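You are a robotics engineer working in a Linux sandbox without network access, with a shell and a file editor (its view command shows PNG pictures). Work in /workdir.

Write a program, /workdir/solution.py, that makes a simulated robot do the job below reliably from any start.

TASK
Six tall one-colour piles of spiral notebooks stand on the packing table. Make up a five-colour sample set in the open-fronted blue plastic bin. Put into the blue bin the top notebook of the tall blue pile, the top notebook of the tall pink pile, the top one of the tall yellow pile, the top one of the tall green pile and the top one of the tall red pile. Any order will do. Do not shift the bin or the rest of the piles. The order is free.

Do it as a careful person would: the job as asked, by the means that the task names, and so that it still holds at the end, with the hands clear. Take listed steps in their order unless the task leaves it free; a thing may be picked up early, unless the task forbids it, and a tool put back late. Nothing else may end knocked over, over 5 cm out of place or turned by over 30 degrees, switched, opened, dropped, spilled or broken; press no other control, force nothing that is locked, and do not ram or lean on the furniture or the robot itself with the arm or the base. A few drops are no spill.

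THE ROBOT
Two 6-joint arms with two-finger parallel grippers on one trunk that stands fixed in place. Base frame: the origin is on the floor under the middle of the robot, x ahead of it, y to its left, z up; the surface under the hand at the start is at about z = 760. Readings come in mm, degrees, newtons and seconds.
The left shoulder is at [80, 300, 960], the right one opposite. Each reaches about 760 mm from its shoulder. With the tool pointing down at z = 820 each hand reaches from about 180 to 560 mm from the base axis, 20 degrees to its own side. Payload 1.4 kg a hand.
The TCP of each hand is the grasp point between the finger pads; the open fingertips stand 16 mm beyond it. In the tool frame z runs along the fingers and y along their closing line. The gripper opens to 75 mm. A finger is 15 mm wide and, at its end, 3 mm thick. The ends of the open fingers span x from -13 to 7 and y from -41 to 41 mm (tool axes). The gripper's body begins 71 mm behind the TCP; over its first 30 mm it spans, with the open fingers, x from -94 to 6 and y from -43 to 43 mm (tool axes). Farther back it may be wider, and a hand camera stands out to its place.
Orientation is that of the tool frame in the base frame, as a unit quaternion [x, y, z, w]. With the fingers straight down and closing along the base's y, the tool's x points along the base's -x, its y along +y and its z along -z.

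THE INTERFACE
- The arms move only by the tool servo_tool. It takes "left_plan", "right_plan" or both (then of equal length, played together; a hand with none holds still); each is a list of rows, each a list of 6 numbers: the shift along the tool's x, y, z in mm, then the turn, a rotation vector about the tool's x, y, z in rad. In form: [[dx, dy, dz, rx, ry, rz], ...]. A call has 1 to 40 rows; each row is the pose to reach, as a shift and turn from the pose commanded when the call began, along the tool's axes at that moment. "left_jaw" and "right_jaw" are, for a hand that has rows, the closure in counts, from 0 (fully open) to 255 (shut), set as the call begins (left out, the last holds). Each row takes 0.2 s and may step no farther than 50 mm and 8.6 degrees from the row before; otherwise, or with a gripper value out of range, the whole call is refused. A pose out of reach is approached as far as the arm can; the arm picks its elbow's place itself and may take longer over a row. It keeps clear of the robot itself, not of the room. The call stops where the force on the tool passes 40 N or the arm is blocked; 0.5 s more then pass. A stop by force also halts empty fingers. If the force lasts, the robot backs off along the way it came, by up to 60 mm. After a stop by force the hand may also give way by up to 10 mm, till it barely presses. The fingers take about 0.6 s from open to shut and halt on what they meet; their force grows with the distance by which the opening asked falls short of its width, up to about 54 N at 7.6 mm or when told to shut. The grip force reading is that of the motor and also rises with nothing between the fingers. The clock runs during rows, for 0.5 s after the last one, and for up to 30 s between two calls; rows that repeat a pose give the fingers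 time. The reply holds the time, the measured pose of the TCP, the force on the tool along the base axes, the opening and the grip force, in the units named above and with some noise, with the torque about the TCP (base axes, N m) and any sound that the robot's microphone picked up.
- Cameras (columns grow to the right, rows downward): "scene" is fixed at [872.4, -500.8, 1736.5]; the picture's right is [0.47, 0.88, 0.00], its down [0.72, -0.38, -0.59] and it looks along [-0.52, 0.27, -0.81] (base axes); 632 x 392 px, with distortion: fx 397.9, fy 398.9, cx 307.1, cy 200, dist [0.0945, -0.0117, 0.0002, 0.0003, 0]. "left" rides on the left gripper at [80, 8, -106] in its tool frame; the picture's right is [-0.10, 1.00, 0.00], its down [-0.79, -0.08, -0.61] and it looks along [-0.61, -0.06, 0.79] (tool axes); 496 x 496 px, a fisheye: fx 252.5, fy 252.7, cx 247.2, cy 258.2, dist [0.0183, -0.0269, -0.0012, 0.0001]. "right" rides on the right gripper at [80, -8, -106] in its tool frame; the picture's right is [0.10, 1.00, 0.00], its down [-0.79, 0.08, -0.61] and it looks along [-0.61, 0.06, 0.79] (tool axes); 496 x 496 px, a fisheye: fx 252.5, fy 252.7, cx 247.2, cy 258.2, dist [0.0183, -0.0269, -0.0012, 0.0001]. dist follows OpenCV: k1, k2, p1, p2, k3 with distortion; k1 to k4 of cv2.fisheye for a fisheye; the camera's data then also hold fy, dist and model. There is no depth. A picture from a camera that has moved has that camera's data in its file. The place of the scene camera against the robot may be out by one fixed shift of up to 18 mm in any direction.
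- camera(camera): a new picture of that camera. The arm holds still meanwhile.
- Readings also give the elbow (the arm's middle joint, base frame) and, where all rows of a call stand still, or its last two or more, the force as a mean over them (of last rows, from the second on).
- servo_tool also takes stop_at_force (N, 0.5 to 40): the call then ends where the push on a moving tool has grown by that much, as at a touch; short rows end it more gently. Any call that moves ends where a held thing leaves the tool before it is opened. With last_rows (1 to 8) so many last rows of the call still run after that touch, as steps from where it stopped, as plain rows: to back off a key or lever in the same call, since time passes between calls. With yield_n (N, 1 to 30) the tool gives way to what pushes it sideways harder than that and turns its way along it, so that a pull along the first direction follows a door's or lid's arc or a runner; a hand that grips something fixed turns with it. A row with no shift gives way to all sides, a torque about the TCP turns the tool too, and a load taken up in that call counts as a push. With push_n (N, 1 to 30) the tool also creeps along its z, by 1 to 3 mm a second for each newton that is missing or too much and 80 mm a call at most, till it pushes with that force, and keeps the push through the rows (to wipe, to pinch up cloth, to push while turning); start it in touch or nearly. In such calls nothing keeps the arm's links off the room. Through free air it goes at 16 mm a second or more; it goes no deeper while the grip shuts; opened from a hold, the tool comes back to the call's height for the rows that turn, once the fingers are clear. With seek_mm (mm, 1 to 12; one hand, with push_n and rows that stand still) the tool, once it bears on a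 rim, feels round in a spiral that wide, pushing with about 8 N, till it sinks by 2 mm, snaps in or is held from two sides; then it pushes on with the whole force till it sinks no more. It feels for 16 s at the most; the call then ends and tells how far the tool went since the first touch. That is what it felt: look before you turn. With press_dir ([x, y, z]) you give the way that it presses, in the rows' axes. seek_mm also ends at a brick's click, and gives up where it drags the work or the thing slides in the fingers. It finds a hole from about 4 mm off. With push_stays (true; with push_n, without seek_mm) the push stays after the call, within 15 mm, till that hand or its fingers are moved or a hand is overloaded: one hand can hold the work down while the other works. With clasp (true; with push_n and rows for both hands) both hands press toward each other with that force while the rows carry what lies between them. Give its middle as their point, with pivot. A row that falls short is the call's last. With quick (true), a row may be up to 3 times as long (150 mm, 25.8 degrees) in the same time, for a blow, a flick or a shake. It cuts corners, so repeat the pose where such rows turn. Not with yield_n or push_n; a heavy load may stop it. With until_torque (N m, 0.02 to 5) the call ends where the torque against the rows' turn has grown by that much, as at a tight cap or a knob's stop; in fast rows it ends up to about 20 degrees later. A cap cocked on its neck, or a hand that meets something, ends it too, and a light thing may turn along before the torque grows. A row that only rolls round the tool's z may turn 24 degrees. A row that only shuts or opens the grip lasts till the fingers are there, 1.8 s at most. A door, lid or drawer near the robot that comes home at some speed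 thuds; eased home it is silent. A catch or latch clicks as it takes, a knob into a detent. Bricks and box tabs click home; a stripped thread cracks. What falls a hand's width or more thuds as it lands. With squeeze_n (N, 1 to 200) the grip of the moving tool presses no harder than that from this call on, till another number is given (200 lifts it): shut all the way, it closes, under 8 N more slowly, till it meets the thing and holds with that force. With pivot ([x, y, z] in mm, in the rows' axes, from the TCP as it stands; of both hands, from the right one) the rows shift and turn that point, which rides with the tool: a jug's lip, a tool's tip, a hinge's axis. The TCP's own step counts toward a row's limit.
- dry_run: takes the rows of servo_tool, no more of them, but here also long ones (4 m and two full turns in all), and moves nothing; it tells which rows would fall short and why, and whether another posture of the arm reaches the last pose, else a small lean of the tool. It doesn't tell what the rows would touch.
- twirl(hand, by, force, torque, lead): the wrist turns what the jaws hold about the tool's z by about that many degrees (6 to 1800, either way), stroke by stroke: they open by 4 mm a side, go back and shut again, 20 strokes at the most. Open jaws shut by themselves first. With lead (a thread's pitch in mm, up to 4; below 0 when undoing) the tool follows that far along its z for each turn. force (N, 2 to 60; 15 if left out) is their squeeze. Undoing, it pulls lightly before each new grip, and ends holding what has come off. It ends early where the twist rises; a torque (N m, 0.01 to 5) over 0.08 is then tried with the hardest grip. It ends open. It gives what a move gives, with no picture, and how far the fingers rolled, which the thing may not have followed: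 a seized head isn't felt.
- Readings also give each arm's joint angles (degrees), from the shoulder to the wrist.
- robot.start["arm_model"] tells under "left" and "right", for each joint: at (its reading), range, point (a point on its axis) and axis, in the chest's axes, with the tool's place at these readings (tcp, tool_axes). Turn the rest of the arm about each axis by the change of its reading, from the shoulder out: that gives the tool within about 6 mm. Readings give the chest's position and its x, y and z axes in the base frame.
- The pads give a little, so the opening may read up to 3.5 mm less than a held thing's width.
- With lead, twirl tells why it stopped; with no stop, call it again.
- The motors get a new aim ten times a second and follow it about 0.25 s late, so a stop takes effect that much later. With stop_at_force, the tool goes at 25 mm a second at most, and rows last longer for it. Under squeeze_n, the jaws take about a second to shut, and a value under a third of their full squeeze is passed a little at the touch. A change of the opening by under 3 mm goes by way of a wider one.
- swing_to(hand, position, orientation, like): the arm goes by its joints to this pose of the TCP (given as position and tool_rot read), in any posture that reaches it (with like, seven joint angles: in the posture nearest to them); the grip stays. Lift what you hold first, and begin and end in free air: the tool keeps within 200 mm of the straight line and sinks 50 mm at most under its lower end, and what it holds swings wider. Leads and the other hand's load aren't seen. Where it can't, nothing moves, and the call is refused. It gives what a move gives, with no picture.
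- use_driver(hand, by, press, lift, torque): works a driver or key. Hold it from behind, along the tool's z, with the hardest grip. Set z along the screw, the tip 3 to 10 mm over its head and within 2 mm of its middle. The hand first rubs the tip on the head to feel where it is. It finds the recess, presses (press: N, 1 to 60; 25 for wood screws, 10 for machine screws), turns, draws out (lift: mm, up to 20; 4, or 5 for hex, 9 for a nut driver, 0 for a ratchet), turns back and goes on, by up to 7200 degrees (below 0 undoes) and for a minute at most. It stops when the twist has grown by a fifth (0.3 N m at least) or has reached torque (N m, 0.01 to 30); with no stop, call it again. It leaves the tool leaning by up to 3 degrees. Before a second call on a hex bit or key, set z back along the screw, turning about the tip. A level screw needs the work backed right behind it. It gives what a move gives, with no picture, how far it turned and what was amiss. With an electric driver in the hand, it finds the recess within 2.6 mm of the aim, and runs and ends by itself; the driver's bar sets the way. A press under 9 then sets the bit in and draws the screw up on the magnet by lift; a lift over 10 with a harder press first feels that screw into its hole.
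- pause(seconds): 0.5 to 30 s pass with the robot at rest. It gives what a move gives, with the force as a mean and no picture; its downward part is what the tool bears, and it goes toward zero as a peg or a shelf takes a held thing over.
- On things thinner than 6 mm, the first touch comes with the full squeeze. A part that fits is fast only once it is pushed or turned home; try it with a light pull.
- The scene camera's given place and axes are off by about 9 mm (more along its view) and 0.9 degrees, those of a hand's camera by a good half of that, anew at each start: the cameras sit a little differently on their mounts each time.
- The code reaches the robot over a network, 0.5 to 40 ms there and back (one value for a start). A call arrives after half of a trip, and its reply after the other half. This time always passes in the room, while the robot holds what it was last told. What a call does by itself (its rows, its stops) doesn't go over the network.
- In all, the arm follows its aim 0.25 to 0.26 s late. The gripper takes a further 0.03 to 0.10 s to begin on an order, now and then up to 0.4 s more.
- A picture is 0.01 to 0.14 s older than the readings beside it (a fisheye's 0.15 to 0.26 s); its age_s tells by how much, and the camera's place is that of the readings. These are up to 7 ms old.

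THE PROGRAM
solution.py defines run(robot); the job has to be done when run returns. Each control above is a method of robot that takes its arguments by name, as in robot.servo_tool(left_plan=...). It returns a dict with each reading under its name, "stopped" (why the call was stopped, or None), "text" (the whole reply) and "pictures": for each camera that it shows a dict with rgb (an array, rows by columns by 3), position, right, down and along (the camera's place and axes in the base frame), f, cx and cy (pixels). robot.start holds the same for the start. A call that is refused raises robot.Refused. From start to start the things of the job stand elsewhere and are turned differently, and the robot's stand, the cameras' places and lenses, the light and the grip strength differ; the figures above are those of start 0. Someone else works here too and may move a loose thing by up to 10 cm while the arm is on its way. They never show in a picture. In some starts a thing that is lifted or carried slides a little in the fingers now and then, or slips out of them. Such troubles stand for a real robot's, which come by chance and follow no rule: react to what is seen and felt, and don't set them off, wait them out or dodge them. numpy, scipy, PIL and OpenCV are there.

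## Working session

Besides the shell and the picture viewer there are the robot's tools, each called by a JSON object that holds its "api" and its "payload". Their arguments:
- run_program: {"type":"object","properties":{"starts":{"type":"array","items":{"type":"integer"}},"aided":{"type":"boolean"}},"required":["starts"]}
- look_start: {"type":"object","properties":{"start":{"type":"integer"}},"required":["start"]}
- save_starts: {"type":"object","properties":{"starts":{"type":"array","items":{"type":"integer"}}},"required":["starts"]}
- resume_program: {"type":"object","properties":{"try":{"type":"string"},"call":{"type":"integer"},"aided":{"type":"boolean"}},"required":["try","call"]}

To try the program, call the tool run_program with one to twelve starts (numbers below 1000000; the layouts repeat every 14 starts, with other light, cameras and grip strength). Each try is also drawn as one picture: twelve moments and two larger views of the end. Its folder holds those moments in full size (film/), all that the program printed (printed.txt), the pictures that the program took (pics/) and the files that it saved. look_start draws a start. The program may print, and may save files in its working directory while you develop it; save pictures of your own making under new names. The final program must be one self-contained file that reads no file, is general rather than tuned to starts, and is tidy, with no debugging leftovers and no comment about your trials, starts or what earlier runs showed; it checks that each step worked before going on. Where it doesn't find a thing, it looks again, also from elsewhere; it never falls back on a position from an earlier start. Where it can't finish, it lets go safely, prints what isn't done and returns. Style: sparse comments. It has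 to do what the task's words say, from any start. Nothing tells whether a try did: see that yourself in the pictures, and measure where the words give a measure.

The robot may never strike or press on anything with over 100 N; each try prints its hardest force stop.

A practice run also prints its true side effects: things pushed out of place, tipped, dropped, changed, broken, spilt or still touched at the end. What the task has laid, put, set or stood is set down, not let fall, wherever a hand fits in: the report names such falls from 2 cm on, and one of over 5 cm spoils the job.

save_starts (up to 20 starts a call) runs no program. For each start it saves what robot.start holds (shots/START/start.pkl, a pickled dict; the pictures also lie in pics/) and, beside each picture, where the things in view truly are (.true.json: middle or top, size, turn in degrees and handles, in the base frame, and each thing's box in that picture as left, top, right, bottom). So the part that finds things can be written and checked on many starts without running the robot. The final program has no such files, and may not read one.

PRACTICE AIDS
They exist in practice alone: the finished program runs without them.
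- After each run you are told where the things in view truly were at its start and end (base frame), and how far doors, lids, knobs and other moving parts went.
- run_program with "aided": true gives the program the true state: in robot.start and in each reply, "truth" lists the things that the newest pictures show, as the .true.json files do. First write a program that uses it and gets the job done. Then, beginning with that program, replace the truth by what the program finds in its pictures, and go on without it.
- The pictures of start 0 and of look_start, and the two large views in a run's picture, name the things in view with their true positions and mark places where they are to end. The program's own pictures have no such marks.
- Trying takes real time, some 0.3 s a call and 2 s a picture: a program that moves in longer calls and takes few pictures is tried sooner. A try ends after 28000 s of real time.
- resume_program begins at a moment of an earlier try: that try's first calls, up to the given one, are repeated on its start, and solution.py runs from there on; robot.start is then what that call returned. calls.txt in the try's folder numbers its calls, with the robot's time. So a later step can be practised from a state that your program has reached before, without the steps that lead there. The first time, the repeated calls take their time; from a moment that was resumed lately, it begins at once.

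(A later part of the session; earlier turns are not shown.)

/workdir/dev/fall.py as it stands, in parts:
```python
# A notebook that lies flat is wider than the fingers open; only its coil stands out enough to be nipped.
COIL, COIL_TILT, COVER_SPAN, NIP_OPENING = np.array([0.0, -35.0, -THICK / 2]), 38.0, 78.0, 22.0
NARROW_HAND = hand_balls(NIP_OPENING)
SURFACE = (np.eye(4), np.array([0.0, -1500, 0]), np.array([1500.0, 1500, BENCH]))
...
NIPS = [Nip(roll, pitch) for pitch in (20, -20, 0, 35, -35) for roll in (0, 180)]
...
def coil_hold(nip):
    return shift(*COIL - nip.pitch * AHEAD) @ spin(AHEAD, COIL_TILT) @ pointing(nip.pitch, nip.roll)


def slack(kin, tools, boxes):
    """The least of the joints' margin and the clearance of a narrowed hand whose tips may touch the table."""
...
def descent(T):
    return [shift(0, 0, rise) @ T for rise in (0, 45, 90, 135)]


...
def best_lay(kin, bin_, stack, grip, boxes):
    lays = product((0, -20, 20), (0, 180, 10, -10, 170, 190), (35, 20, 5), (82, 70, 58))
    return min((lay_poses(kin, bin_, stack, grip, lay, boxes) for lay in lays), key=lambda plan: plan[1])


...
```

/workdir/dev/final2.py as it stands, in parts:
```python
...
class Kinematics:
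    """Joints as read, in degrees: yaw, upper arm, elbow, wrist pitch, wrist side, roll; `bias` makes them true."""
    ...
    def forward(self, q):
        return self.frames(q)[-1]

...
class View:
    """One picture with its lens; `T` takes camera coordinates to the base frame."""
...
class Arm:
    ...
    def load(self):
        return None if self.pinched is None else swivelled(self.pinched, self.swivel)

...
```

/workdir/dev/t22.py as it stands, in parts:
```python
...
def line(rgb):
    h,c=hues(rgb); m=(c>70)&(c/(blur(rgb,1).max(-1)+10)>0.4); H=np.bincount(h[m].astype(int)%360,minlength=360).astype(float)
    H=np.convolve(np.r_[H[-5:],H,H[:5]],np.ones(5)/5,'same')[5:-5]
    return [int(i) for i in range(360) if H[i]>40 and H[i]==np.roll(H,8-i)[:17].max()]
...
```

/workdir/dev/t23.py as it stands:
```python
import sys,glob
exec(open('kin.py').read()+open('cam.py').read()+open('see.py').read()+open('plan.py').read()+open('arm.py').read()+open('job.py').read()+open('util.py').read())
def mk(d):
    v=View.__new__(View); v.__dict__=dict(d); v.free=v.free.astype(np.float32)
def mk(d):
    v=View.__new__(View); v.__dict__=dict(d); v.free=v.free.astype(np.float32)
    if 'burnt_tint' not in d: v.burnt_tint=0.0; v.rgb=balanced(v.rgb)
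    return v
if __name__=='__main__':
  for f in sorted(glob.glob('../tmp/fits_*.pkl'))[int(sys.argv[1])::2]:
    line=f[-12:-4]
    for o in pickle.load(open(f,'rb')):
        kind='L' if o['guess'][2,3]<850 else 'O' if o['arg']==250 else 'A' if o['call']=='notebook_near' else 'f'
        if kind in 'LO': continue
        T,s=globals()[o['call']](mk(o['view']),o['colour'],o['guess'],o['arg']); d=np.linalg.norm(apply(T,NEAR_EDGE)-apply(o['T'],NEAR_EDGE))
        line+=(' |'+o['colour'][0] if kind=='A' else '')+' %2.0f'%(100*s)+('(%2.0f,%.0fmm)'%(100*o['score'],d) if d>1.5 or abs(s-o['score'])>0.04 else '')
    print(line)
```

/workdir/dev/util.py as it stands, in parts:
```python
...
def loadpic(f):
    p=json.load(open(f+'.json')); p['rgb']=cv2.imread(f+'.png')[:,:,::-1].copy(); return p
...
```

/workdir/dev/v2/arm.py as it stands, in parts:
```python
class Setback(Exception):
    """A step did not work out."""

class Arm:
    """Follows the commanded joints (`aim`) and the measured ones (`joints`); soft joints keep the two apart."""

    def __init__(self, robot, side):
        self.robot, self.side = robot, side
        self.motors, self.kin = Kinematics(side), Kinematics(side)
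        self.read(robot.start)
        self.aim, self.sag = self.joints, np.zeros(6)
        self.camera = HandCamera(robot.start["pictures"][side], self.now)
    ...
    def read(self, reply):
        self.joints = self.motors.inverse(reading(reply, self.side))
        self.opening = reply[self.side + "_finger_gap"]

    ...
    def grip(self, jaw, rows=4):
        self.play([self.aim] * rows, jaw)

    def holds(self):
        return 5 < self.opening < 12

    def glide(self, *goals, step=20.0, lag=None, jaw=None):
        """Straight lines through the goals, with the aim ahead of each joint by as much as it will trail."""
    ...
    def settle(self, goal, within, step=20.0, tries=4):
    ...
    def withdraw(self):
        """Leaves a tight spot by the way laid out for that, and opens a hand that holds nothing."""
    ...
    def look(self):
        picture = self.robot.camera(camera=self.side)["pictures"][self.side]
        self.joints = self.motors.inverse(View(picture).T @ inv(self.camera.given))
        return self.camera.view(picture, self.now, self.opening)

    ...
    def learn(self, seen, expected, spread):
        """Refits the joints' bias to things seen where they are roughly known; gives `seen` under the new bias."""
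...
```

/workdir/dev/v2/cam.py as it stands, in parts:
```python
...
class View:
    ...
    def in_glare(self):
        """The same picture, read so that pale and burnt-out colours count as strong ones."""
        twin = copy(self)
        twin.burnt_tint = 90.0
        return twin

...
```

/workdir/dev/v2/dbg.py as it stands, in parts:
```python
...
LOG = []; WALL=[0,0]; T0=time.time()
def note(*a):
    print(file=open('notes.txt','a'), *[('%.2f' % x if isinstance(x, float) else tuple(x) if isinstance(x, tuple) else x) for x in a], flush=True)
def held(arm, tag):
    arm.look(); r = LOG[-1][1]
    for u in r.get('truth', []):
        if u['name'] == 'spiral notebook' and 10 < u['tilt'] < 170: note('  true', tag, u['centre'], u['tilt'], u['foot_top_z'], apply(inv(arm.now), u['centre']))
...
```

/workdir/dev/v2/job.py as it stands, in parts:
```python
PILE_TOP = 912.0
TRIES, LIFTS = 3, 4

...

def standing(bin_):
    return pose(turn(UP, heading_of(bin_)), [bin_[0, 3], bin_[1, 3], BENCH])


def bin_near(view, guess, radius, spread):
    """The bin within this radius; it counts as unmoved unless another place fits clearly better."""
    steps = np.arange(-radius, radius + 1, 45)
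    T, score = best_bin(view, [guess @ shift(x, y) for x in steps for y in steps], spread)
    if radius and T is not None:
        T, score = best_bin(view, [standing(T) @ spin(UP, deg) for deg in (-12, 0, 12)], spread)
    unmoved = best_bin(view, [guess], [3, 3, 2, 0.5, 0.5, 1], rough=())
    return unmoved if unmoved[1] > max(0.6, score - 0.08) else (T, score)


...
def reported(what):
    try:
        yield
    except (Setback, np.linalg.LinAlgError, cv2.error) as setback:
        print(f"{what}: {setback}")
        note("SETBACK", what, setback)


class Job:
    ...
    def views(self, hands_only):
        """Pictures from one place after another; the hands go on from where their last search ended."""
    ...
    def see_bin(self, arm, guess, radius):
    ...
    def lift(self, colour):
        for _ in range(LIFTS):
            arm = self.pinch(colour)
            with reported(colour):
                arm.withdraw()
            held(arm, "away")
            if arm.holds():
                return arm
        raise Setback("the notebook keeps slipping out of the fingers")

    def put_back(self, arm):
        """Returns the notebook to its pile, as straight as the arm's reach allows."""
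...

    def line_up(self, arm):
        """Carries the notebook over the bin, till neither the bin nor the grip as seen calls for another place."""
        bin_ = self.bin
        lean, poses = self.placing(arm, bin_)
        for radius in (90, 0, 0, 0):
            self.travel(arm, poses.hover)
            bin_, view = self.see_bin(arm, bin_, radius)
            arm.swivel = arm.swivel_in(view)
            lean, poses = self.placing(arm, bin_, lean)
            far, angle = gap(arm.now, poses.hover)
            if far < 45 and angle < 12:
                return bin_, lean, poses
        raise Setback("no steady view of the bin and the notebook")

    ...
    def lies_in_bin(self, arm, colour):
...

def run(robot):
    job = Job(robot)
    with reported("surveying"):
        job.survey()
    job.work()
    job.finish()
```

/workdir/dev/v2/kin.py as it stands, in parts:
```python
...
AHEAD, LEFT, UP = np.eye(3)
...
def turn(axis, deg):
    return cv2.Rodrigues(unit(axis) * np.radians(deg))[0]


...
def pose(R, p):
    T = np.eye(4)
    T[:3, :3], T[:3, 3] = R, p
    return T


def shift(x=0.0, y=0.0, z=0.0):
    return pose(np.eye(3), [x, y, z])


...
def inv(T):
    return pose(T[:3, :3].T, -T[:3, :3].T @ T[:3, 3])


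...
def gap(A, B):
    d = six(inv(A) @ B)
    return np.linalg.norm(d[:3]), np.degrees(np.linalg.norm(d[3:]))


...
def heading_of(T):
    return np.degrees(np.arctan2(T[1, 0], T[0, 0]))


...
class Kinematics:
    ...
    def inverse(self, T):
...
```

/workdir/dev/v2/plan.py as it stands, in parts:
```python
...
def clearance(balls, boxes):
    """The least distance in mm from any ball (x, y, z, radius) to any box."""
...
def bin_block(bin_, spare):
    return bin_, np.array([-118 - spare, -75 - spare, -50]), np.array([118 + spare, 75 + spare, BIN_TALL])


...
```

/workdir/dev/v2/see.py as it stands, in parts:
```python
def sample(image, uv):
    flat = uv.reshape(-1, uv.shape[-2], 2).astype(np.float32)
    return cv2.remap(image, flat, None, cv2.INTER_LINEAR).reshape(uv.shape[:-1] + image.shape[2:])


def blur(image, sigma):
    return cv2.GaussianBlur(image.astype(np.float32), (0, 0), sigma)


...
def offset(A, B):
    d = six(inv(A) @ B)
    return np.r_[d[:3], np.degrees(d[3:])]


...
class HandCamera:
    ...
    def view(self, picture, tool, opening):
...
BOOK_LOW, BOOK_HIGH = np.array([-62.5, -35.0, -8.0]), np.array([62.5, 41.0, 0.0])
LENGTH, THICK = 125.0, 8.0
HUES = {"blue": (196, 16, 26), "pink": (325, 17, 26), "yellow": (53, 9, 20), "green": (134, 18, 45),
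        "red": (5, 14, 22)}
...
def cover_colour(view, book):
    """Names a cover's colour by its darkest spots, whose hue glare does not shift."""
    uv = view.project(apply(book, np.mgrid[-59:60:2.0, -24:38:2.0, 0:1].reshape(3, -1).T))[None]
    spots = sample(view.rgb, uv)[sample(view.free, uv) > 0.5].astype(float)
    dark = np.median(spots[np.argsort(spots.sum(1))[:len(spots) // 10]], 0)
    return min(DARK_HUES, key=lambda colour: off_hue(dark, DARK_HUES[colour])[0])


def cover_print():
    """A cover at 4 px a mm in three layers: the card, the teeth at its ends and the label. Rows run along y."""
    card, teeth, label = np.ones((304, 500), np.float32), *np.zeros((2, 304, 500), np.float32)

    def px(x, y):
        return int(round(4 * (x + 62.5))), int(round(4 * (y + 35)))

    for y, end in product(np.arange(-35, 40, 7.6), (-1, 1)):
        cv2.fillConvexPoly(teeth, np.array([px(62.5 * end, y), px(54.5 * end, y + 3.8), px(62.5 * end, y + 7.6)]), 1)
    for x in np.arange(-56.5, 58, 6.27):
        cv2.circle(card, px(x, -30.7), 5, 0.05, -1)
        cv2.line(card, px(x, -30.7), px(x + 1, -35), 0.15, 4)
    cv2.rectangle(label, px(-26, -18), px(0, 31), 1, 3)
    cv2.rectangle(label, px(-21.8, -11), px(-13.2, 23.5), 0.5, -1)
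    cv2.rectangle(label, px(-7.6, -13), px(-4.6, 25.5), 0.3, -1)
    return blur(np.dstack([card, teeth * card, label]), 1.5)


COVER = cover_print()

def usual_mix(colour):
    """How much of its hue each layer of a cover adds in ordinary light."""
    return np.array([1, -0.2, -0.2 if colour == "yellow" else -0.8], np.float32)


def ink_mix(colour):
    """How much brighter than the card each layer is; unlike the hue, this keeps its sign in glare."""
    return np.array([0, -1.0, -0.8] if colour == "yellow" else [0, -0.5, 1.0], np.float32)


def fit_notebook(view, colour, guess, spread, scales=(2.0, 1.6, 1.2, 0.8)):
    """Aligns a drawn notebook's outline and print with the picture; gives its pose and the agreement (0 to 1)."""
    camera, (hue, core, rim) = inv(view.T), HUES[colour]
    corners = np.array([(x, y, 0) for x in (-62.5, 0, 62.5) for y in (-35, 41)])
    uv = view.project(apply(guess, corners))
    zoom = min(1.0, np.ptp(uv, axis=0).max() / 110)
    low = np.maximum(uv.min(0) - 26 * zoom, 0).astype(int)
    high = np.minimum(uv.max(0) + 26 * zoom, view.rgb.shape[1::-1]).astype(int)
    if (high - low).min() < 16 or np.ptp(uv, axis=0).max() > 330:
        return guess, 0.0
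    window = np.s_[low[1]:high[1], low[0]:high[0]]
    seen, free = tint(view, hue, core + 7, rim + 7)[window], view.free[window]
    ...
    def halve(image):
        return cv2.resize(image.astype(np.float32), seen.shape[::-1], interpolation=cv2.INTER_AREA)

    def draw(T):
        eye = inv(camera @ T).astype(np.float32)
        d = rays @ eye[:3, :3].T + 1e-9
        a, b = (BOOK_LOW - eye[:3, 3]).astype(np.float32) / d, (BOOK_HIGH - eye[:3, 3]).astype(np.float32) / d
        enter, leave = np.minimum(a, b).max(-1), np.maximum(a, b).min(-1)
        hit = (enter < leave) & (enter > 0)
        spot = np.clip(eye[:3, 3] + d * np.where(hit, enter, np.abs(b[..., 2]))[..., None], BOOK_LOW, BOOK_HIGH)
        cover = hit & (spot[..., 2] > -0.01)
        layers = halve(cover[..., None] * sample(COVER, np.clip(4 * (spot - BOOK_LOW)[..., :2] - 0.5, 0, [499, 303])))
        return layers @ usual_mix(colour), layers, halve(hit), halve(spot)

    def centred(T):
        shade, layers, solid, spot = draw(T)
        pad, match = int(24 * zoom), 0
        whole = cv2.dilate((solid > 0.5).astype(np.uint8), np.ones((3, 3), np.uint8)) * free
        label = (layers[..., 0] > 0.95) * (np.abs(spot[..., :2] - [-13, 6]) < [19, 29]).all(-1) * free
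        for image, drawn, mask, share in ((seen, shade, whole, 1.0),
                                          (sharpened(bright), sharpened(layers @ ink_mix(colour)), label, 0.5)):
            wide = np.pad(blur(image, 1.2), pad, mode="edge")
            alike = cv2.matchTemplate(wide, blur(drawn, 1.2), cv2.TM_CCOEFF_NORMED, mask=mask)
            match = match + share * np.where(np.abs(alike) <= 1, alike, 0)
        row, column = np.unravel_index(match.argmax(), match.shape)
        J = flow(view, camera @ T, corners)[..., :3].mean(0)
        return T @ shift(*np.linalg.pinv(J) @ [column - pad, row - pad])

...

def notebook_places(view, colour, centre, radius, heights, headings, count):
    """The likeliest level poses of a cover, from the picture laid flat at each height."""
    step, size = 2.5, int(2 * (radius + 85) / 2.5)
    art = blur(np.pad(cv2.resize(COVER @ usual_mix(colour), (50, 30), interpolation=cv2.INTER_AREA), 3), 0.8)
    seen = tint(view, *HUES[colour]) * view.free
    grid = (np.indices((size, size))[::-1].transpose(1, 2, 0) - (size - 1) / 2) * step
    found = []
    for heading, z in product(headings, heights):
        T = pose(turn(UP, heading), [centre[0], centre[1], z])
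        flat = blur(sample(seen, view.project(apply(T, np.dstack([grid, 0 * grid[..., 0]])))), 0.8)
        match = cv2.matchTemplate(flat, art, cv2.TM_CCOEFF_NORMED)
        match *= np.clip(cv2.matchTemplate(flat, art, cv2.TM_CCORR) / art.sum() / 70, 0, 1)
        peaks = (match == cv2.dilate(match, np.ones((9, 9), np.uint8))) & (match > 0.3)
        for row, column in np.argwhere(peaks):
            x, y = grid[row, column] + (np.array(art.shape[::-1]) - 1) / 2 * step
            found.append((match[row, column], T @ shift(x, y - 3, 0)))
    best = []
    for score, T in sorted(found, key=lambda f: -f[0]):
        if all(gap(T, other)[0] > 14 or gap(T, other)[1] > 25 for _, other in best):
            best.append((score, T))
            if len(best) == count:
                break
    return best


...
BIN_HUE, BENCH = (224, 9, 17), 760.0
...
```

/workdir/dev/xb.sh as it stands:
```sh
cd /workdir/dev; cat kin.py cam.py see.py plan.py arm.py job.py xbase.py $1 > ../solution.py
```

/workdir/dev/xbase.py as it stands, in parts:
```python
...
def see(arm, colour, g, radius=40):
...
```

View /workdir/runs/026_start160/film.png

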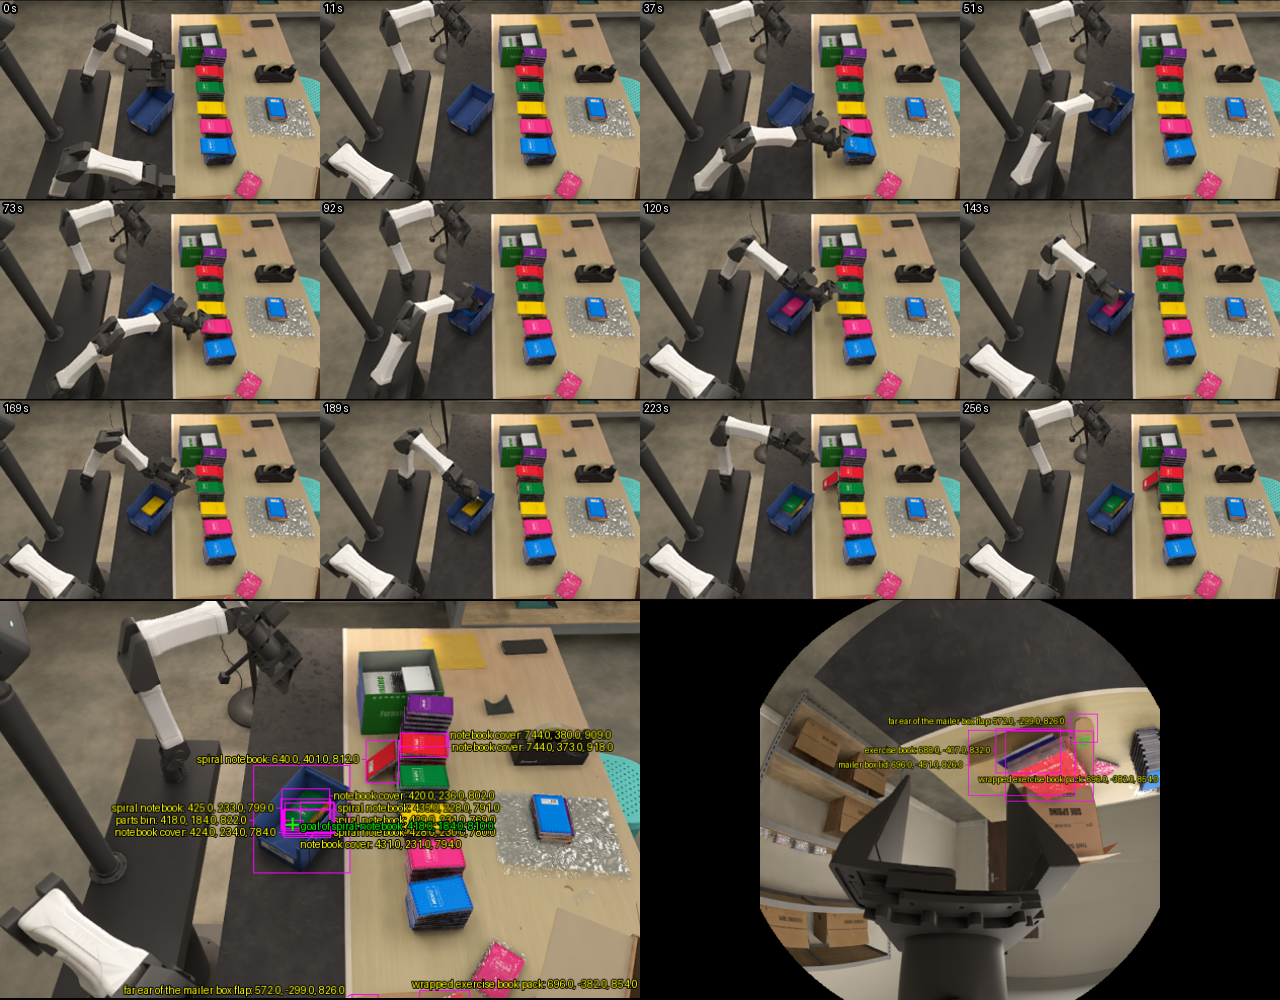

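```bash
cd /workdir/dev; python3 - <<'E'
import re
s=open('see.py').read()
old=s[s.index('def cover_print():'):s.index('def fit_notebook(')]
new='''def cover_print(face):
    """The front (1) or back (-1) at 4 px a mm in three layers: the card, the teeth at its ends and the label."""
    card, teeth, label = np.ones((304, 500), np.float32), *np.zeros((2, 304, 500), np.float32)

    def px(x, y):
        return int(round(4 * (x + 62.5))), int(round(4 * (y + 35)))

    for y, end in product(np.arange(-35, 40, 7.6), (-1, 1)):
        cv2.fillConvexPoly(teeth, np.array([px(62.5 * end, y), px(54.5 * end, y + 3.8), px(62.5 * end, y + 7.6)]), 1)
    for x in np.arange(-56.5, 58, 6.27):
        cv2.circle(card, px(x, -30.7), 5, 0.05, -1)
        cv2.line(card, px(x, -30.7), px(x + 1, -35), 0.15, 4)
    if face > 0:
        cv2.rectangle(label, px(-26, -18), px(0, 31), 1, 3)
        cv2.rectangle(label, px(-21.8, -11), px(-13.2, 23.5), 0.5, -1)
        cv2.rectangle(label, px(-7.6, -13), px(-4.6, 25.5), 0.3, -1)
    else:
        cv2.rectangle(label, px(-48.5, -17), px(-30.5, 26), 1.1, -1)
        cv2.rectangle(label, px(-45.5, 8), px(-38.5, 23), 0.6, -1)
    return blur(np.dstack([card, teeth * card, label]), 1.5)


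PRINTS, LABELS = {face: cover_print(face) for face in (1, -1)}, {1: (-13, 6), -1: (-38, 5)}


def mixes(colour, face):
    """How much of its hue each layer adds, and how much brighter than the card it is, which holds in glare too."""
    dark_label = colour == "yellow" and face > 0
    return np.float32([[1, -0.2, -0.2], [0, -1, -0.8]] if dark_label else [[1, -0.2, -0.8], [0, -0.5, 1]])


'''
s=s.replace(old,new)
s=s.replace('def fit_notebook(view, colour, guess, spread, scales=(2.0, 1.6, 1.2, 0.8)):','def fit_notebook(view, colour, guess, spread, scales=(2.0, 1.6, 1.2, 0.8), face=1):')
s=s.replace('camera, (hue, core, rim) = inv(view.T), HUES[colour]\n','camera, (hue, core, rim), (hue_mix, ink_mix) = inv(view.T), HUES[colour], mixes(colour, face)\n')
s=s.replace('''        layers = halve(cover[..., None] * sample(COVER, np.clip(4 * (spot - BOOK_LOW)[..., :2] - 0.5, 0, [499, 303])))
        return layers @ usual_mix(colour), layers''','''        on_print = np.clip(4 * (spot - BOOK_LOW)[..., :2] - 0.5, 0, [499, 303])
        layers = halve(cover[..., None] * sample(PRINTS[face], on_print))
        return layers @ hue_mix, layers''')
s=s.replace('spot[..., :2] - [-13, 6])','spot[..., :2] - LABELS[face])')
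s=s.replace('ink_mix(colour)','ink_mix')
s=s.replace('def notebook_places(view, colour, centre, radius, heights, headings, count):','def notebook_places(view, colour, centre, radius, heights, headings, count, face=1):')
s=s.replace('''    art = blur(np.pad(cv2.resize(COVER @ usual_mix(colour), (50, 30), interpolation=cv2.INTER_AREA), 3), 0.8)
''','''    art = cv2.resize(PRINTS[face] @ mixes(colour, face)[0], (50, 30), interpolation=cv2.INTER_AREA)
    art = blur(np.pad(art, 3), 0.8)
''')
open('see.py','w').write(s)
print([l for l in s.splitlines() if 'COVER' in l or 'usual_mix' in l])

s=open('fall.py').read()
s=s.replace('COIL, COIL_TILT, COVER_SPAN, NIP_OPENING = np.array([0.0, -35.0, -THICK / 2]), 38.0, 78.0, 22.0','COIL, COIL_TILT, COVER_SPAN, NIP_OPENING = np.array([0.0, -35.0, -THICK / 2]), 38.0, 78.0, 22.0\nLYING = BENCH + 9')
open('fall.py','w').write(s)

s=open('job.py').read()
s=s.replace('''def standing(bin_):
    return pose(turn(UP, heading_of(bin_)), [bin_[0, 3], bin_[1, 3], BENCH])
''','''def standing(T, height=BENCH):
    return pose(turn(UP, heading_of(T)), [T[0, 3], T[1, 3], height])


def fallen_notebook(view, colour, centre, radius, boxes):
    """The best fit of a notebook that lies on the table outside the boxes: its pose, its face and the score."""
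    best = None, 1, 0.0
    for seen, face in product((view, view.in_glare()), (-1, 1)):
        for _, T in notebook_places(seen, colour, centre, radius, [LYING], range(0, 360, 12), 6, face):
            if clearance(np.r_[T[:3, 3], 0][None], boxes) < 0:
                continue
            T, score = fit_notebook(seen, colour, T, [30, 30, 30, 5, 5, 10], face=face)
            if score > 0.35 and cover_colour(view, T) == colour and abs(T[2, 3] - LYING) < 50:
                T, score = fit_notebook(seen, colour, T, [30, 30, 30, 5, 5, 10], (1.4, 1.1, 0.8), face)
                best = max(best, (T, face, score), key=lambda fit: fit[2])
    return best
''')
s=s.replace('''            with reported(colour):
                self.transfer(colour)
''','''            with reported(colour):
                self.transfer(colour)
        for colour in reversed(self.lifted_from):
            if colour not in self.done:
                with reported(colour):
                    Rescue(self, colour).carry_out()
''')
s=s.replace('''def run(robot):''','''class Rescue:
    """Picks a fallen notebook up by its coil and lays it into the bin."""

    def __init__(self, job, colour):
        self.job, self.colour = job, colour
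        self.book, self.face = None, 1
        self.tried, self.lay_costs = [], {}

    def boxes(self):
        return self.job.boxes() + [bin_block(self.job.bin, 0)]

    def spotted(self, view, centre, radius):
        behind = [(T, np.array([-30, -200, -300]), np.array([900, 200, 0])) for T in self.job.books.values()]
        book, face, score = fallen_notebook(view, self.colour, centre, radius, behind + self.boxes()[-1:])
        note("fallen", face, score, book if book is None else offset(np.eye(4), book))
        if score > 0.6:
            self.book, self.face = book, face
        return score > 0.6

    def search(self):
        if not any(self.spotted(view, (450, 0), 700) for view in self.job.views(hands_only=True)):
            raise Setback("the notebook is nowhere to be seen on the table")
        self.book = standing(self.book, LYING)

    def choose(self):
        best, least = None, np.inf
        for arm, nip in product(self.job.arms, NIPS):
            space = slack(arm.kin, descent(self.book @ coil_hold(nip)), self.boxes())
            cost = 0.4 * max(0, 25 - space) + 3 * self.tried.count((arm, nip)) + 0.02 * abs(abs(nip.pitch) - 20)
            if space > 6 and cost < least and not arm.holds():
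                if (arm, nip) not in self.lay_costs:
                    self.lay_costs[arm, nip] = self.job.laying(arm, self.job.bin, coil_hold(nip))[1]
                if cost + self.lay_costs[arm, nip] < least:
                    best, least = (arm, nip), cost + self.lay_costs[arm, nip]
        note("nip choice", best and (best[0].side, best[1]), least)
        return best

    def look_down(self, arm, tool):
        """Finds the notebook from above this tool pose; tells whether it lies where it had seemed to."""
        guess = self.book
        self.job.travel(arm, descent(tool)[-1])
        if not self.spotted(arm.look(), guess[:2, 3], 130):
            self.book = None
            raise Setback("lost sight of the fallen notebook")
        self.book = arm.learn(self.book, standing(self.book, LYING), np.array([40, 40, 4, 2, 2, 20]))
        note("   bias", arm.kin.bias, offset(guess, self.book), offset(np.eye(4), self.book))
        far, angle = gap(guess, self.book)
        return far < 25 and angle < 10

    def close_in(self, arm, hand):
        """Lowers the narrowed hand to just above its goal on the notebook, looking on the way."""
        arm.grip(jaw_for(NIP_OPENING), 3)
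        for rise in (80, 35):
            arm.way_out = descent(self.book @ hand)[-1:]
            arm.settle(shift(0, 0, rise) @ self.book @ hand, 4)
            book, score = fit_notebook(arm.look(), self.colour, self.book, [10, 10, 10, 3, 3, 4], face=self.face)
            note("close", score, offset(self.book, book))
            if score < 0.62:
                raise Setback("lost sight of the fallen notebook")
            self.book = book
        arm.settle(shift(0, 0, 10) @ self.book @ hand, 1, step=8)
        return self.book @ hand

    def nip(self, arm, grip):
        on_coil, sag = self.close_in(arm, grip), arm.sag
        arm.glide(shift(0, 0, -8) @ on_coil, step=4)
        for opening in (18, 14, 0):
            arm.grip(jaw_for(opening), 3)
        arm.sag = sag
        note("nipped", arm.opening, offset(on_coil, arm.now))
        arm.glide(shift(0, 0, 12) @ on_coil, step=8)
        note("gap", arm.opening)
        if not arm.holds():
            arm.grip(jaw_for(NIP_OPENING), 3)
            raise Setback("the fingers missed the coil")
        arm.pinched, arm.swivel = grip, 0
        arm.way_in = [arm.kin.inverse(shift(0, 0, rise) @ on_coil) for rise in (135, 90, 45, 45, 25, 80, 135)]
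        self.book = None
        arm.withdraw()
        held(arm, "nipped")

    def lay(self, arm):
        job, bin_ = self.job, self.job.bin
        for radius in (None, 90, 0, 0):
            if radius is not None:
                job.travel(arm, shift(0, 0, 20) @ poses.hover)
                bin_, _ = job.see_bin(arm, bin_, radius)
            poses, _ = job.laying(arm, bin_, arm.load)
            if poses is None:
                raise Setback("this hand does not get into the bin")
            far, angle = gap(arm.now, poses.hover)
            note("lay", len(poses.arc), far, angle)
            if radius is not None and far < 60 and angle < 14:
                break
        arm.settle(poses.hover, 6)
        job.hover, arm.way_out = poses.hover, [poses.hover]
        held(arm, "hover")
        arm.settle(shift(0, 0, 10) @ poses.arc[0], 3, step=12)
        arm.glide(*poses.arc[1:], step=6)
        held(arm, "laid")
        arm.grip(jaw_for(30))
        arm.pinched, arm.way_out = None, [poses.out, poses.hover]
        job.stack.append(poses.lying)

    def pick_up(self):
        if self.book is None:
            self.search()
        for _ in range(4):
            choice = self.choose()
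            if choice is None:
                raise Setback("no hand gets at the coil")
            arm, nip = choice
            if self.look_down(arm, self.book @ coil_hold(nip)):
                self.tried.append(choice)
                self.nip(arm, coil_hold(nip))
                return arm
        raise Setback("no steady view of the fallen notebook")

    def carry_out(self):
        self.search()
        for _ in range(NIP_TRIES):
            with reported(self.colour):
                arm = self.pick_up()
                for _ in range(TRIES):
                    if arm.holds():
                        with reported(self.colour):
                            self.lay(arm)
                if arm.holds():
                    return self.job.put_back(arm)
                arm.withdraw()
                if self.job.lies_in_bin(arm, self.colour):
                    return self.job.done.append(self.colour)


def run(robot):''')
s=s.replace('''    def line_up(self, arm):''','''    def laying(self, arm, bin_, grip):
        return best_lay(arm.kin, bin_, self.stack, grip, self.boxes())

    def line_up(self, arm):''')
s=s.replace('TRIES, LIFTS = 3, 4','TRIES, LIFTS, NIP_TRIES = 3, 4, 6')
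open('job.py','w').write(s)

s=open('arm.py').read()
s=s.replace('''class Arm:''','''def jaw_for(opening):
    return round(255 * (1 - opening / 75))


class Arm:''')
open('arm.py','w').write(s)
E
sed -i 's/plan.py arm.py/plan.py fall.py arm.py/g' build.sh xb.sh
sed -i "s/open('plan.py').read()+/open('plan.py').read()+open('fall.py').read()+/" t23.py
cat > drop.py <<'E'

import random
_transfer, _travel, _play2 = Job.transfer, Job.travel, Arm.play
DROP = {'todo': None, 'colour': None, 'row': None}
def transfer(self, colour):
    if DROP['todo'] is None:
        random.seed(); DROP['todo'] = set(random.sample(list(HUES), NDROP))
    DROP['colour'] = colour
    return _transfer(self, colour)
def travel(self, arm, goal):
    if arm.load is not None and DROP['colour'] in DROP['todo']:
        DROP['todo'].discard(DROP['colour']); DROP['row'] = random.randint(3, 13)
    return _travel(self, arm, goal)
def play(self, path, jaw=None):
    row, DROP['row'] = DROP['row'], None
    if row and len(path) > 12:
        _play2(self, path[:row], None)
        self.grip(jaw_for(random.choice([14, 18, 25])), 5); self.grip(255)
        note('DROPPED', DROP['colour'], row, self.opening)
        if not self.holds():
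            self.pinched = None
            raise Setback('practice drop')
        path = path[row:]
    return _play2(self, path, jaw)
Job.transfer, Job.travel, Arm.play = transfer, travel, play
_search = Rescue.search
def search(self):
    try: return _search(self)
    finally:
        for u in LOG[-1][1].get('truth', []):
            if u['name'] == 'spiral notebook' and u['centre'][2] < 850: note('  true', u['centre'], u['yaw'], u['tilt'])
Rescue.search = search
E
cat > db.sh <<'E'
cd /workdir/dev; (cat kin.py cam.py see.py plan.py fall.py arm.py job.py dbg.py; echo "NDROP = $1"; cat drop.py) > ../solution.py
E
sh db.sh 2; python3 -c "import ast;ast.parse(open('/workdir/solution.py').read())"; cat t88.py | head -20
```

```text
[]
# notebook fit regression: variants of balance / glare floor
__name__='x'; exec(open('t23.py').read())
import time
cv2.setNumThreads(1)
FLOOR=0
def tint(view, hue, core, rim):
    rgb=blur(view.rgb, 0.5)
    off, strength = off_hue(rgb, hue)
    if FLOOR:
        burnt=np.clip((np.median(rgb,-1)-238)/12,0,1)*np.clip(strength/15,0,1)
        strength=np.maximum(strength,FLOOR*burnt)
    return (strength * np.clip((rim - off) / (rim - core), 0, 1)).astype(np.float32)
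R=pickle.load(open('../tmp/ref%s.pkl'%sys.argv[1],'rb'))
def miss(T,o): return np.linalg.norm(apply(T,NEAR_EDGE)-apply(o['ref'],NEAR_EDGE))
out={}
for wb,FLOOR in ((0,0),(1,0),(1,80)):
    res=[]; t=time.time()
    for o in R:
        v=mk(o['view'])
        if wb: v.rgb=balanced(v.rgb)
```

```bash
cd /workdir/dev; cat > t104.py <<'E'
__name__='x'; exec(open('t23.py').read())
import time
def note(*a): pass
old={}; exec(open('final2.py').read(),old)
f=sorted(glob.glob('../tmp/fits_*.pkl'))[3]
for o in pickle.load(open(f,'rb'))[:8]:
    if o['call']!='fit_notebook': continue
    a=fit_notebook(mk(o['view']),o['colour'],o['guess'],o['arg']); b=old['fit_notebook'](mk(o['view']),o['colour'],o['guess'],o['arg'])
    print(o['colour'],a[1],b[1],gap(a[0],b[0]))
for p in sorted(glob.glob('../runs/030_start157/pics/*_left.png'))[-8:]:
    v=View(loadpic(p[:-4])); t=time.time()
    T,face,s=fallen_notebook(v,'red',(450,0),700,[(shift(640,0,0),np.array([0,-900,0]),np.array([900,900,2000]))])
    print(p[-14:],v.T[:3,3],face,'%.2f'%s,T is not None and offset(np.eye(4),T),'%.1fs'%(time.time()-t))
k=Kinematics('left')
for y in (15,-20,-55): print(k.forward(np.array([y,0,82,82,0,0]))[:3,2:].T)
E
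python3 t104.py
```

```text
blue 0.8634176108105579 0.8634176108105579 (np.float64(0.0), np.float64(0.0))
blue 0.8388477752424959 0.8388477752424959 (np.float64(0.0), np.float64(0.0))
blue 0.7970796927481274 0.7970796927481274 (np.float64(0.0), np.float64(0.0))
pink 0.44245654108733556 0.44245654108733556 (np.float64(0.0), np.float64(0.0))
pink 0.31991009262982883 0.31991009262982883 (np.float64(0.0), np.float64(0.0))
s/167_left.png [ 229.   407.9 1105.6] -1 0.92 [543.6 367.7 768.3  -0.6  -0.3  16.9] 8.7s
s/172_left.png [414.  367.4 979.4] -1 0.90 [547.3 361.2 770.9   0.3   0.2  17.1] 19.8s
s/174_left.png [414.4 368.7 889. ] -1 0.88 [549.6 360.6 770.    0.4   0.1  17.3] 20.2s
s/178_left.png [427.1 305.9 864.8] -1 0.85 [550.2 360.9 772.2   0.1  -0.7  17.4] 16.6s
s/181_left.png [426.7 427.8 855.3] -1 0.80 [547.  360.9 768.9   0.8   1.1  16.4] 28.3s
[[   0.3    0.1   -1. ]
 [ 328.6  372.  1074.5]]
[[   0.3   -0.1   -1. ]
 [ 321.3  204.9 1074.5]]
[[   0.2   -0.2   -1. ]
 [ 219.5   72.2 1074.5]]
```

```bash
cd /workdir/dev; python3 - <<'E'
s=open('job.py').read()
old=s[s.index('    best = None, 1, 0.0\n    for seen, face'):s.index('def bin_near(')]
new='''    best = None, 1, 0.0
    for seen in (view, view.in_glare()):
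        starts = [(match, T, face) for face in (1, -1)
                  for match, T in notebook_places(seen, colour, centre, radius, [LYING], range(0, 360, 12), 8, face)
                  if clearance(np.r_[T[:3, 3], 0][None], boxes) > 0]
        for _, T, face in sorted(starts, key=lambda start: -start[0])[:6]:
            T, score = fit_notebook(seen, colour, T, [30, 30, 30, 5, 5, 10], face=face)
            if score > 0.35 and cover_colour(view, T) == colour and abs(T[2, 3] - LYING) < 50:
                T, score = fit_notebook(seen, colour, T, [30, 30, 30, 5, 5, 10], (1.4, 1.1, 0.8), face)
                best = max(best, (T, face, score), key=lambda fit: fit[2])
            if best[2] > 0.75:
                return best
    return best


'''
open('job.py','w').write(s.replace(old,new))
E
python3 t104.py | tail -11 | head -5; sh db.sh 2
```

```text
s/167_left.png [ 229.   407.9 1105.6] -1 0.92 [543.6 367.7 768.3  -0.6  -0.3  16.9] 2.9s
s/172_left.png [414.  367.4 979.4] -1 0.90 [547.3 361.2 770.9   0.3   0.2  17.1] 3.8s
s/174_left.png [414.4 368.7 889. ] -1 0.88 [549.6 360.6 770.    0.4   0.1  17.3] 3.8s
s/178_left.png [427.1 305.9 864.8] -1 0.85 [550.2 360.9 772.2   0.1  -0.7  17.4] 3.6s
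s/181_left.png [426.7 427.8 855.3] -1 0.80 [547.  360.9 768.9   0.8   1.1  16.4] 3.4s
```

{"api": "run_program", "payload": {"starts": [0,1,2], "aided": true}}

```text
start 0: the program ran to its end; ended at 778 s after 323 calls; force stops 5, the hardest at 40 N; side effects: blue notebook was dropped, not set down; spiral notebook was let fall 21 cm into its place; picture: runs/037_start0/film.png
truly, at the start (base frame, mm): spiral notebook middle [417.0, -523.0, 906.0], turned 45.0 degrees; parts bin middle [425.0, 8.0, 822.0], turned -159.0 degrees; spiral notebook middle [494.0, -454.0, 906.0], turned 45.0 degrees; spiral notebook middle [570.0, -370.0, 896.0], turned 45.0 degrees; spiral notebook middle [736.0, -210.0, 924.0], turned 45.0 degrees; spiral notebook middle [654.0, -284.0, 916.0], turned 45.0 degrees; far ear of the mailer box flap middle [158.0, -581.0, 826.0], turned to 0.0 degrees (shut 95.0, open 0.0); mailer box flap middle [238.0, -655.0, 826.0], turned to 0.1 degrees (shut 100.0, open 0.0); wrapped exercise book pack middle [187.0, -727.0, 854.0], turned -113.0 degrees; exercise book middle [163.0, -739.0, 832.0], turned -115.0 degrees; notebook cover middle [420.0, -520.0, 910.0], turned to -0.0 degrees (shut 0.0, open 185.0); near ear of the mailer box flap middle [325.0, -719.0, 826.0], turned to 0.0 degrees (shut 95.0, open 0.0); mailer box lid middle [138.0, -776.0, 826.0], turned to -0.0 degrees (shut 0.0, open 170.0); spiral notebook middle [432.0, -547.0, 895.0], turned 55.0 degrees; stiff spiral notebook middle [435.0, -545.0, 878.0], turned 55.0 degrees; notebook cover middle [434.0, -543.0, 900.0], turned to -0.0 degrees (shut 0.0, open 185.0)
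truly, at the end (base frame, mm): spiral notebook middle [388.0, -328.0, 765.0], turned 5.0 degrees; parts bin middle [425.0, 8.0, 822.0], turned -159.0 degrees; spiral notebook middle [448.0, 26.0, 797.0], turned -159.0 degrees; spiral notebook middle [452.0, 13.0, 786.0], turned -160.0 degrees; spiral notebook middle [411.0, 50.0, 779.0], turned 16.0 degrees; spiral notebook middle [402.0, 44.0, 769.0], turned 13.0 degrees; notebook cover middle [434.0, -543.0, 900.0], turned to -0.0 degrees (shut 0.0, open 185.0); spiral notebook middle [431.0, -547.0, 896.0], turned 55.0 degrees; notebook cover middle [441.0, -537.0, 891.0], turned to -0.0 degrees (shut 0.0, open 185.0); spiral notebook middle [443.0, -533.0, 887.0], turned -123.0 degrees; stiff spiral notebook middle [434.0, -545.0, 878.0], turned 55.0 degrees; stiff spiral notebook middle [446.0, -532.0, 870.0], turned -124.0 degrees; spiral notebook middle [513.0, -469.0, 896.0], turned 50.0 degrees; notebook cover middle [516.0, -465.0, 900.0], turned to -0.0 degrees (shut 0.0, open 185.0); stiff spiral notebook middle [438.0, -545.0, 861.0], turned 55.0 degrees; notebook cover middle [518.0, -459.0, 891.0], turned to -0.0 degrees (shut 0.0, open 185.0)
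truly, parts that move: far ear of the mailer box flap turns from 95 (shut) to 0 (open) degrees: 0 at the start, 0 to 0 on the way, 0 at the end; mailer box flap turns from 100 (shut) to 0 (open) degrees: 0.1 at the start, 0.1 to 0.1 on the way, 0.1 at the end; notebook cover turns from 0 (shut) to 185 (open) degrees: -0 at the start, -0 to -0 on the way, -0 at the end; near ear of the mailer box flap turns from 95 (shut) to 0 (open) degrees: 0 at the start, 0 to 0 on the way, 0 at the end; mailer box lid turns from 0 (shut) to 170 (open) degrees: -0 at the start, -0 to -0 on the way, -0 at the end; notebook cover turns from 0 (shut) to 185 (open) degrees: -0 at the start, -0 to -0 on the way, -0 at the end; notebook cover turns from 0 (shut) to 185 (open) degrees: -0 at the start, -0 to -0 on the way, -0 at the end; notebook cover turns from 0 (shut) to 185 (open) degrees: -0 at the start, -0 to -0 on the way, -0 at the end
blue: practice drop
blue: the notebook does not show in the bin
pink: practice drop
pink: the notebook does not show in the bin
yellow: the notebook has left the fingers
yellow: lost sight of the notebook
blue: the notebook is no longer on its pile
pink: the notebook is no longer on its pile
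yellow: the notebook is no longer on its pile
blue: the right arm stopped in row 2 (right hand): the force on the tool passed its limit at 40 N (the readings are from after the stop); the commanded pose is now the measured one
blue: the right arm stopped in row 2 (right hand): the force on the tool passed its limit at 40 N (the readings are from after the stop); the commanded pose is now the measured one
blue: the right arm stopped in row 9 (right hand): the held thing left the tool; the commanded pose is now the measured one
blue: the right arm stopped in row 2 (right hand): the force on the tool passed its limit at 40 N (the readings are from after the stop); the commanded pose is now the measured one
blue: the right arm stopped in row 2 (right hand): the force on the tool passed its limit at 40 N (the readings are from after the stop); the commanded pose is now the measured one
blue: the right arm stopped in row 2 (right hand): the force on the tool passed its limit at 40 N (the readings are from after the stop); the commanded pose is now the measured one
Not seen in the bin: blue

start 1: the program ran to its end; ended at 321 s after 163 calls; force stops 0; side effects: red notebook was dropped, not set down; pink notebook was dropped, not set down; spiral notebook was let fall 26 cm into its place; spiral notebook was let fall 24 cm into its place; picture: runs/037_start1/film.png
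truly, at the start (base frame, mm): spiral notebook middle [715.0, -175.0, 906.0], turned 90.0 degrees; parts bin middle [321.0, -118.0, 822.0], turned 180.0 degrees; spiral notebook middle [720.0, -72.0, 906.0], turned 90.0 degrees; spiral notebook middle [715.0, 42.0, 896.0], turned 90.0 degrees; spiral notebook middle [719.0, 272.0, 924.0], turned 90.0 degrees; spiral notebook middle [714.0, 162.0, 916.0], turned 90.0 degrees; far ear of the mailer box flap middle [572.0, -399.0, 826.0], turned to 0.0 degrees (shut 95.0, open 0.0); mailer box flap middle [681.0, -395.0, 826.0], turned to 0.1 degrees (shut 100.0, open 0.0); notebook cover middle [719.0, 276.0, 928.0], turned to -0.0 degrees (shut 0.0, open 185.0); notebook cover middle [714.0, 167.0, 919.0], turned to -0.0 degrees (shut 0.0, open 185.0); notebook cover middle [715.0, -170.0, 910.0], turned to -0.0 degrees (shut 0.0, open 185.0); stiff spiral notebook middle [744.0, 286.0, 870.0], turned -92.0 degrees; stiff spiral notebook middle [743.0, 270.0, 896.0], turned 88.0 degrees; spiral notebook middle [744.0, 286.0, 905.0], turned -94.0 degrees; notebook cover middle [744.0, 281.0, 909.0], turned to -0.0 degrees (shut 0.0, open 185.0); spiral notebook middle [743.0, 269.0, 913.0], turned 86.0 degrees
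truly, at the end (base frame, mm): parts bin middle [321.0, -118.0, 822.0], turned 179.0 degrees; spiral notebook middle [640.0, 49.0, 765.0], turned 172.0 degrees; spiral notebook middle [302.0, -76.0, 780.0], turned 173.0 degrees; spiral notebook middle [470.0, 5.0, 765.0], turned 82.0 degrees; spiral notebook middle [321.0, -163.0, 787.0], turned 9.0 degrees; far ear of the mailer box flap middle [572.0, -399.0, 826.0], turned to 0.0 degrees (shut 95.0, open 0.0); binding coil middle [689.0, 558.0, 886.0], turned -176.0 degrees; notebook cover middle [326.0, -163.0, 792.0], turned to -0.0 degrees (shut 0.0, open 185.0); binding coil middle [704.0, 559.0, 886.0], turned -176.0 degrees; wrapped exercise book pack middle [696.0, -482.0, 854.0], turned -68.0 degrees; binding coil middle [718.0, 560.0, 886.0], turned -176.0 degrees; exercise book middle [688.0, -507.0, 832.0], turned -70.0 degrees; mailer box flap middle [681.0, -395.0, 826.0], turned to 0.1 degrees (shut 100.0, open 0.0); ream of copy paper middle [699.0, 567.0, 842.0], turned 93.0 degrees; copy paper box middle [699.0, 567.0, 844.0], turned 93.0 degrees; mailer box lid middle [696.0, -551.0, 826.0], turned to -0.0 degrees (shut 0.0, open 170.0)
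truly, parts that move: far ear of the mailer box flap turns from 95 (shut) to 0 (open) degrees: 0 at the start, 0 to 0 on the way, 0 at the end; mailer box flap turns from 100 (shut) to 0 (open) degrees: 0.1 at the start, 0.1 to 0.1 on the way, 0.1 at the end; notebook cover turns from 0 (shut) to 185 (open) degrees: -0 at the start, -0 to -0 on the way, -0 at the end; notebook cover turns from 0 (shut) to 185 (open) degrees: -0 at the start, -0 to -0 on the way, -0 at the end; notebook cover turns from 0 (shut) to 185 (open) degrees: -0 at the start, -0 to -0 on the way, -0 at the end; notebook cover turns from 0 (shut) to 185 (open) degrees: -0 at the start, -0 to -0 on the way, -0 at the end; notebook cover turns from 0 (shut) to 185 (open) degrees: -0 at the start, -0 to -0 on the way, -0 at the end; notebook cover turns from 0 (shut) to 185 (open) degrees: -0 at the start, -0 to -0 on the way, -0 at the end
pink: practice drop
pink: the notebook does not show in the bin
red: practice drop
red: the notebook does not show in the bin
pink: the notebook is no longer on its pile
red: the notebook is no longer on its pile
red: no hand gets at the coil
red: no hand gets at the coil
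red: no hand gets at the coil
red: no hand gets at the coil
red: no hand gets at the coil
red: no hand gets at the coil
pink: no hand gets at the coil
pink: no hand gets at the coil
pink: no hand gets at the coil
pink: no hand gets at the coil
pink: no hand gets at the coil
pink: no hand gets at the coil
Not seen in the bin: pink, red

start 2: the program ran to its end; ended at 257 s after 147 calls; force stops 0; side effects: pink notebook was dropped, not set down; green notebook was dropped, not set down; spiral notebook was let fall 22 cm into its place; spiral notebook was let fall 17 cm into its place; picture: runs/037_start2/film.png
truly, at the start (base frame, mm): spiral notebook middle [417.0, -594.0, 906.0], turned 45.0 degrees; parts bin middle [492.0, -18.0, 822.0], turned -145.0 degrees; spiral notebook middle [494.0, -525.0, 906.0], turned 45.0 degrees; spiral notebook middle [570.0, -441.0, 896.0], turned 45.0 degrees; spiral notebook middle [736.0, -281.0, 924.0], turned 45.0 degrees; spiral notebook middle [654.0, -355.0, 916.0], turned 45.0 degrees; far ear of the mailer box flap middle [158.0, -652.0, 826.0], turned to 0.0 degrees (shut 95.0, open 0.0); mailer box flap middle [238.0, -725.0, 826.0], turned to 0.1 degrees (shut 100.0, open 0.0); wrapped exercise book pack middle [187.0, -798.0, 854.0], turned -113.0 degrees; exercise book middle [163.0, -810.0, 832.0], turned -115.0 degrees; near ear of the mailer box flap middle [325.0, -790.0, 826.0], turned to 0.0 degrees (shut 95.0, open 0.0); mailer box lid middle [138.0, -847.0, 826.0], turned to -0.0 degrees (shut 0.0, open 170.0); mailer box middle [140.0, -844.0, 792.0], turned 50.0 degrees; notebook cover middle [420.0, -591.0, 910.0], turned to -0.0 degrees (shut 0.0, open 185.0);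 spiral notebook middle [432.0, -618.0, 895.0], turned 55.0 degrees; stiff spiral notebook middle [435.0, -616.0, 878.0], turned 55.0 degrees
truly, at the end (base frame, mm): spiral notebook middle [512.0, -59.0, 769.0], turned 34.0 degrees; parts bin middle [492.0, -19.0, 822.0], turned -145.0 degrees; spiral notebook middle [406.0, -351.0, 765.0], turned 21.0 degrees; spiral notebook middle [528.0, -47.0, 779.0], turned 42.0 degrees; spiral notebook middle [543.0, -43.0, 795.0], turned 35.0 degrees; spiral notebook middle [493.0, 18.0, 787.0], turned 31.0 degrees; notebook cover middle [434.0, -614.0, 900.0], turned to -0.0 degrees (shut 0.0, open 185.0); notebook cover middle [441.0, -608.0, 891.0], turned to -0.0 degrees (shut 0.0, open 185.0); spiral notebook middle [431.0, -618.0, 896.0], turned 55.0 degrees; spiral notebook middle [443.0, -603.0, 887.0], turned -123.0 degrees; notebook cover middle [516.0, -536.0, 900.0], turned to -0.0 degrees (shut 0.0, open 185.0); spiral notebook middle [513.0, -539.0, 896.0], turned 50.0 degrees; stiff spiral notebook middle [435.0, -616.0, 878.0], turned 55.0 degrees; notebook cover middle [518.0, -529.0, 891.0], turned to -0.0 degrees (shut 0.0, open 185.0); stiff spiral notebook middle [446.0, -603.0, 870.0], turned -124.0 degrees; spiral notebook middle [521.0, -526.0, 888.0], turned -130.0 degrees
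truly, parts that move: far ear of the mailer box flap turns from 95 (shut) to 0 (open) degrees: 0 at the start, 0 to 0 on the way, 0 at the end; mailer box flap turns from 100 (shut) to 0 (open) degrees: 0.1 at the start, 0.1 to 0.1 on the way, 0.1 at the end; near ear of the mailer box flap turns from 95 (shut) to 0 (open) degrees: 0 at the start, 0 to 0 on the way, 0 at the end; mailer box lid turns from 0 (shut) to 170 (open) degrees: -0 at the start, -0 to -0 on the way, -0 at the end; notebook cover turns from 0 (shut) to 185 (open) degrees: -0 at the start, -0 to -0 on the way, -0 at the end; notebook cover turns from 0 (shut) to 185 (open) degrees: -0 at the start, -0 to -0 on the way, -0 at the end; notebook cover turns from 0 (shut) to 185 (open) degrees: -0 at the start, -0 to -0 on the way, -0 at the end; notebook cover turns from 0 (shut) to 185 (open) degrees: -0 at the start, -0 to -0 on the way, -0 at the end
pink: practice drop
pink: the notebook does not show in the bin
green: practice drop
pink: the notebook is no longer on its pile
pink: no hand gets at the coil
pink: no hand gets at the coil
pink: no hand gets at the coil
pink: no hand gets at the coil
pink: no hand gets at the coil
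pink: no hand gets at the coil
Not seen in the bin: pink
```

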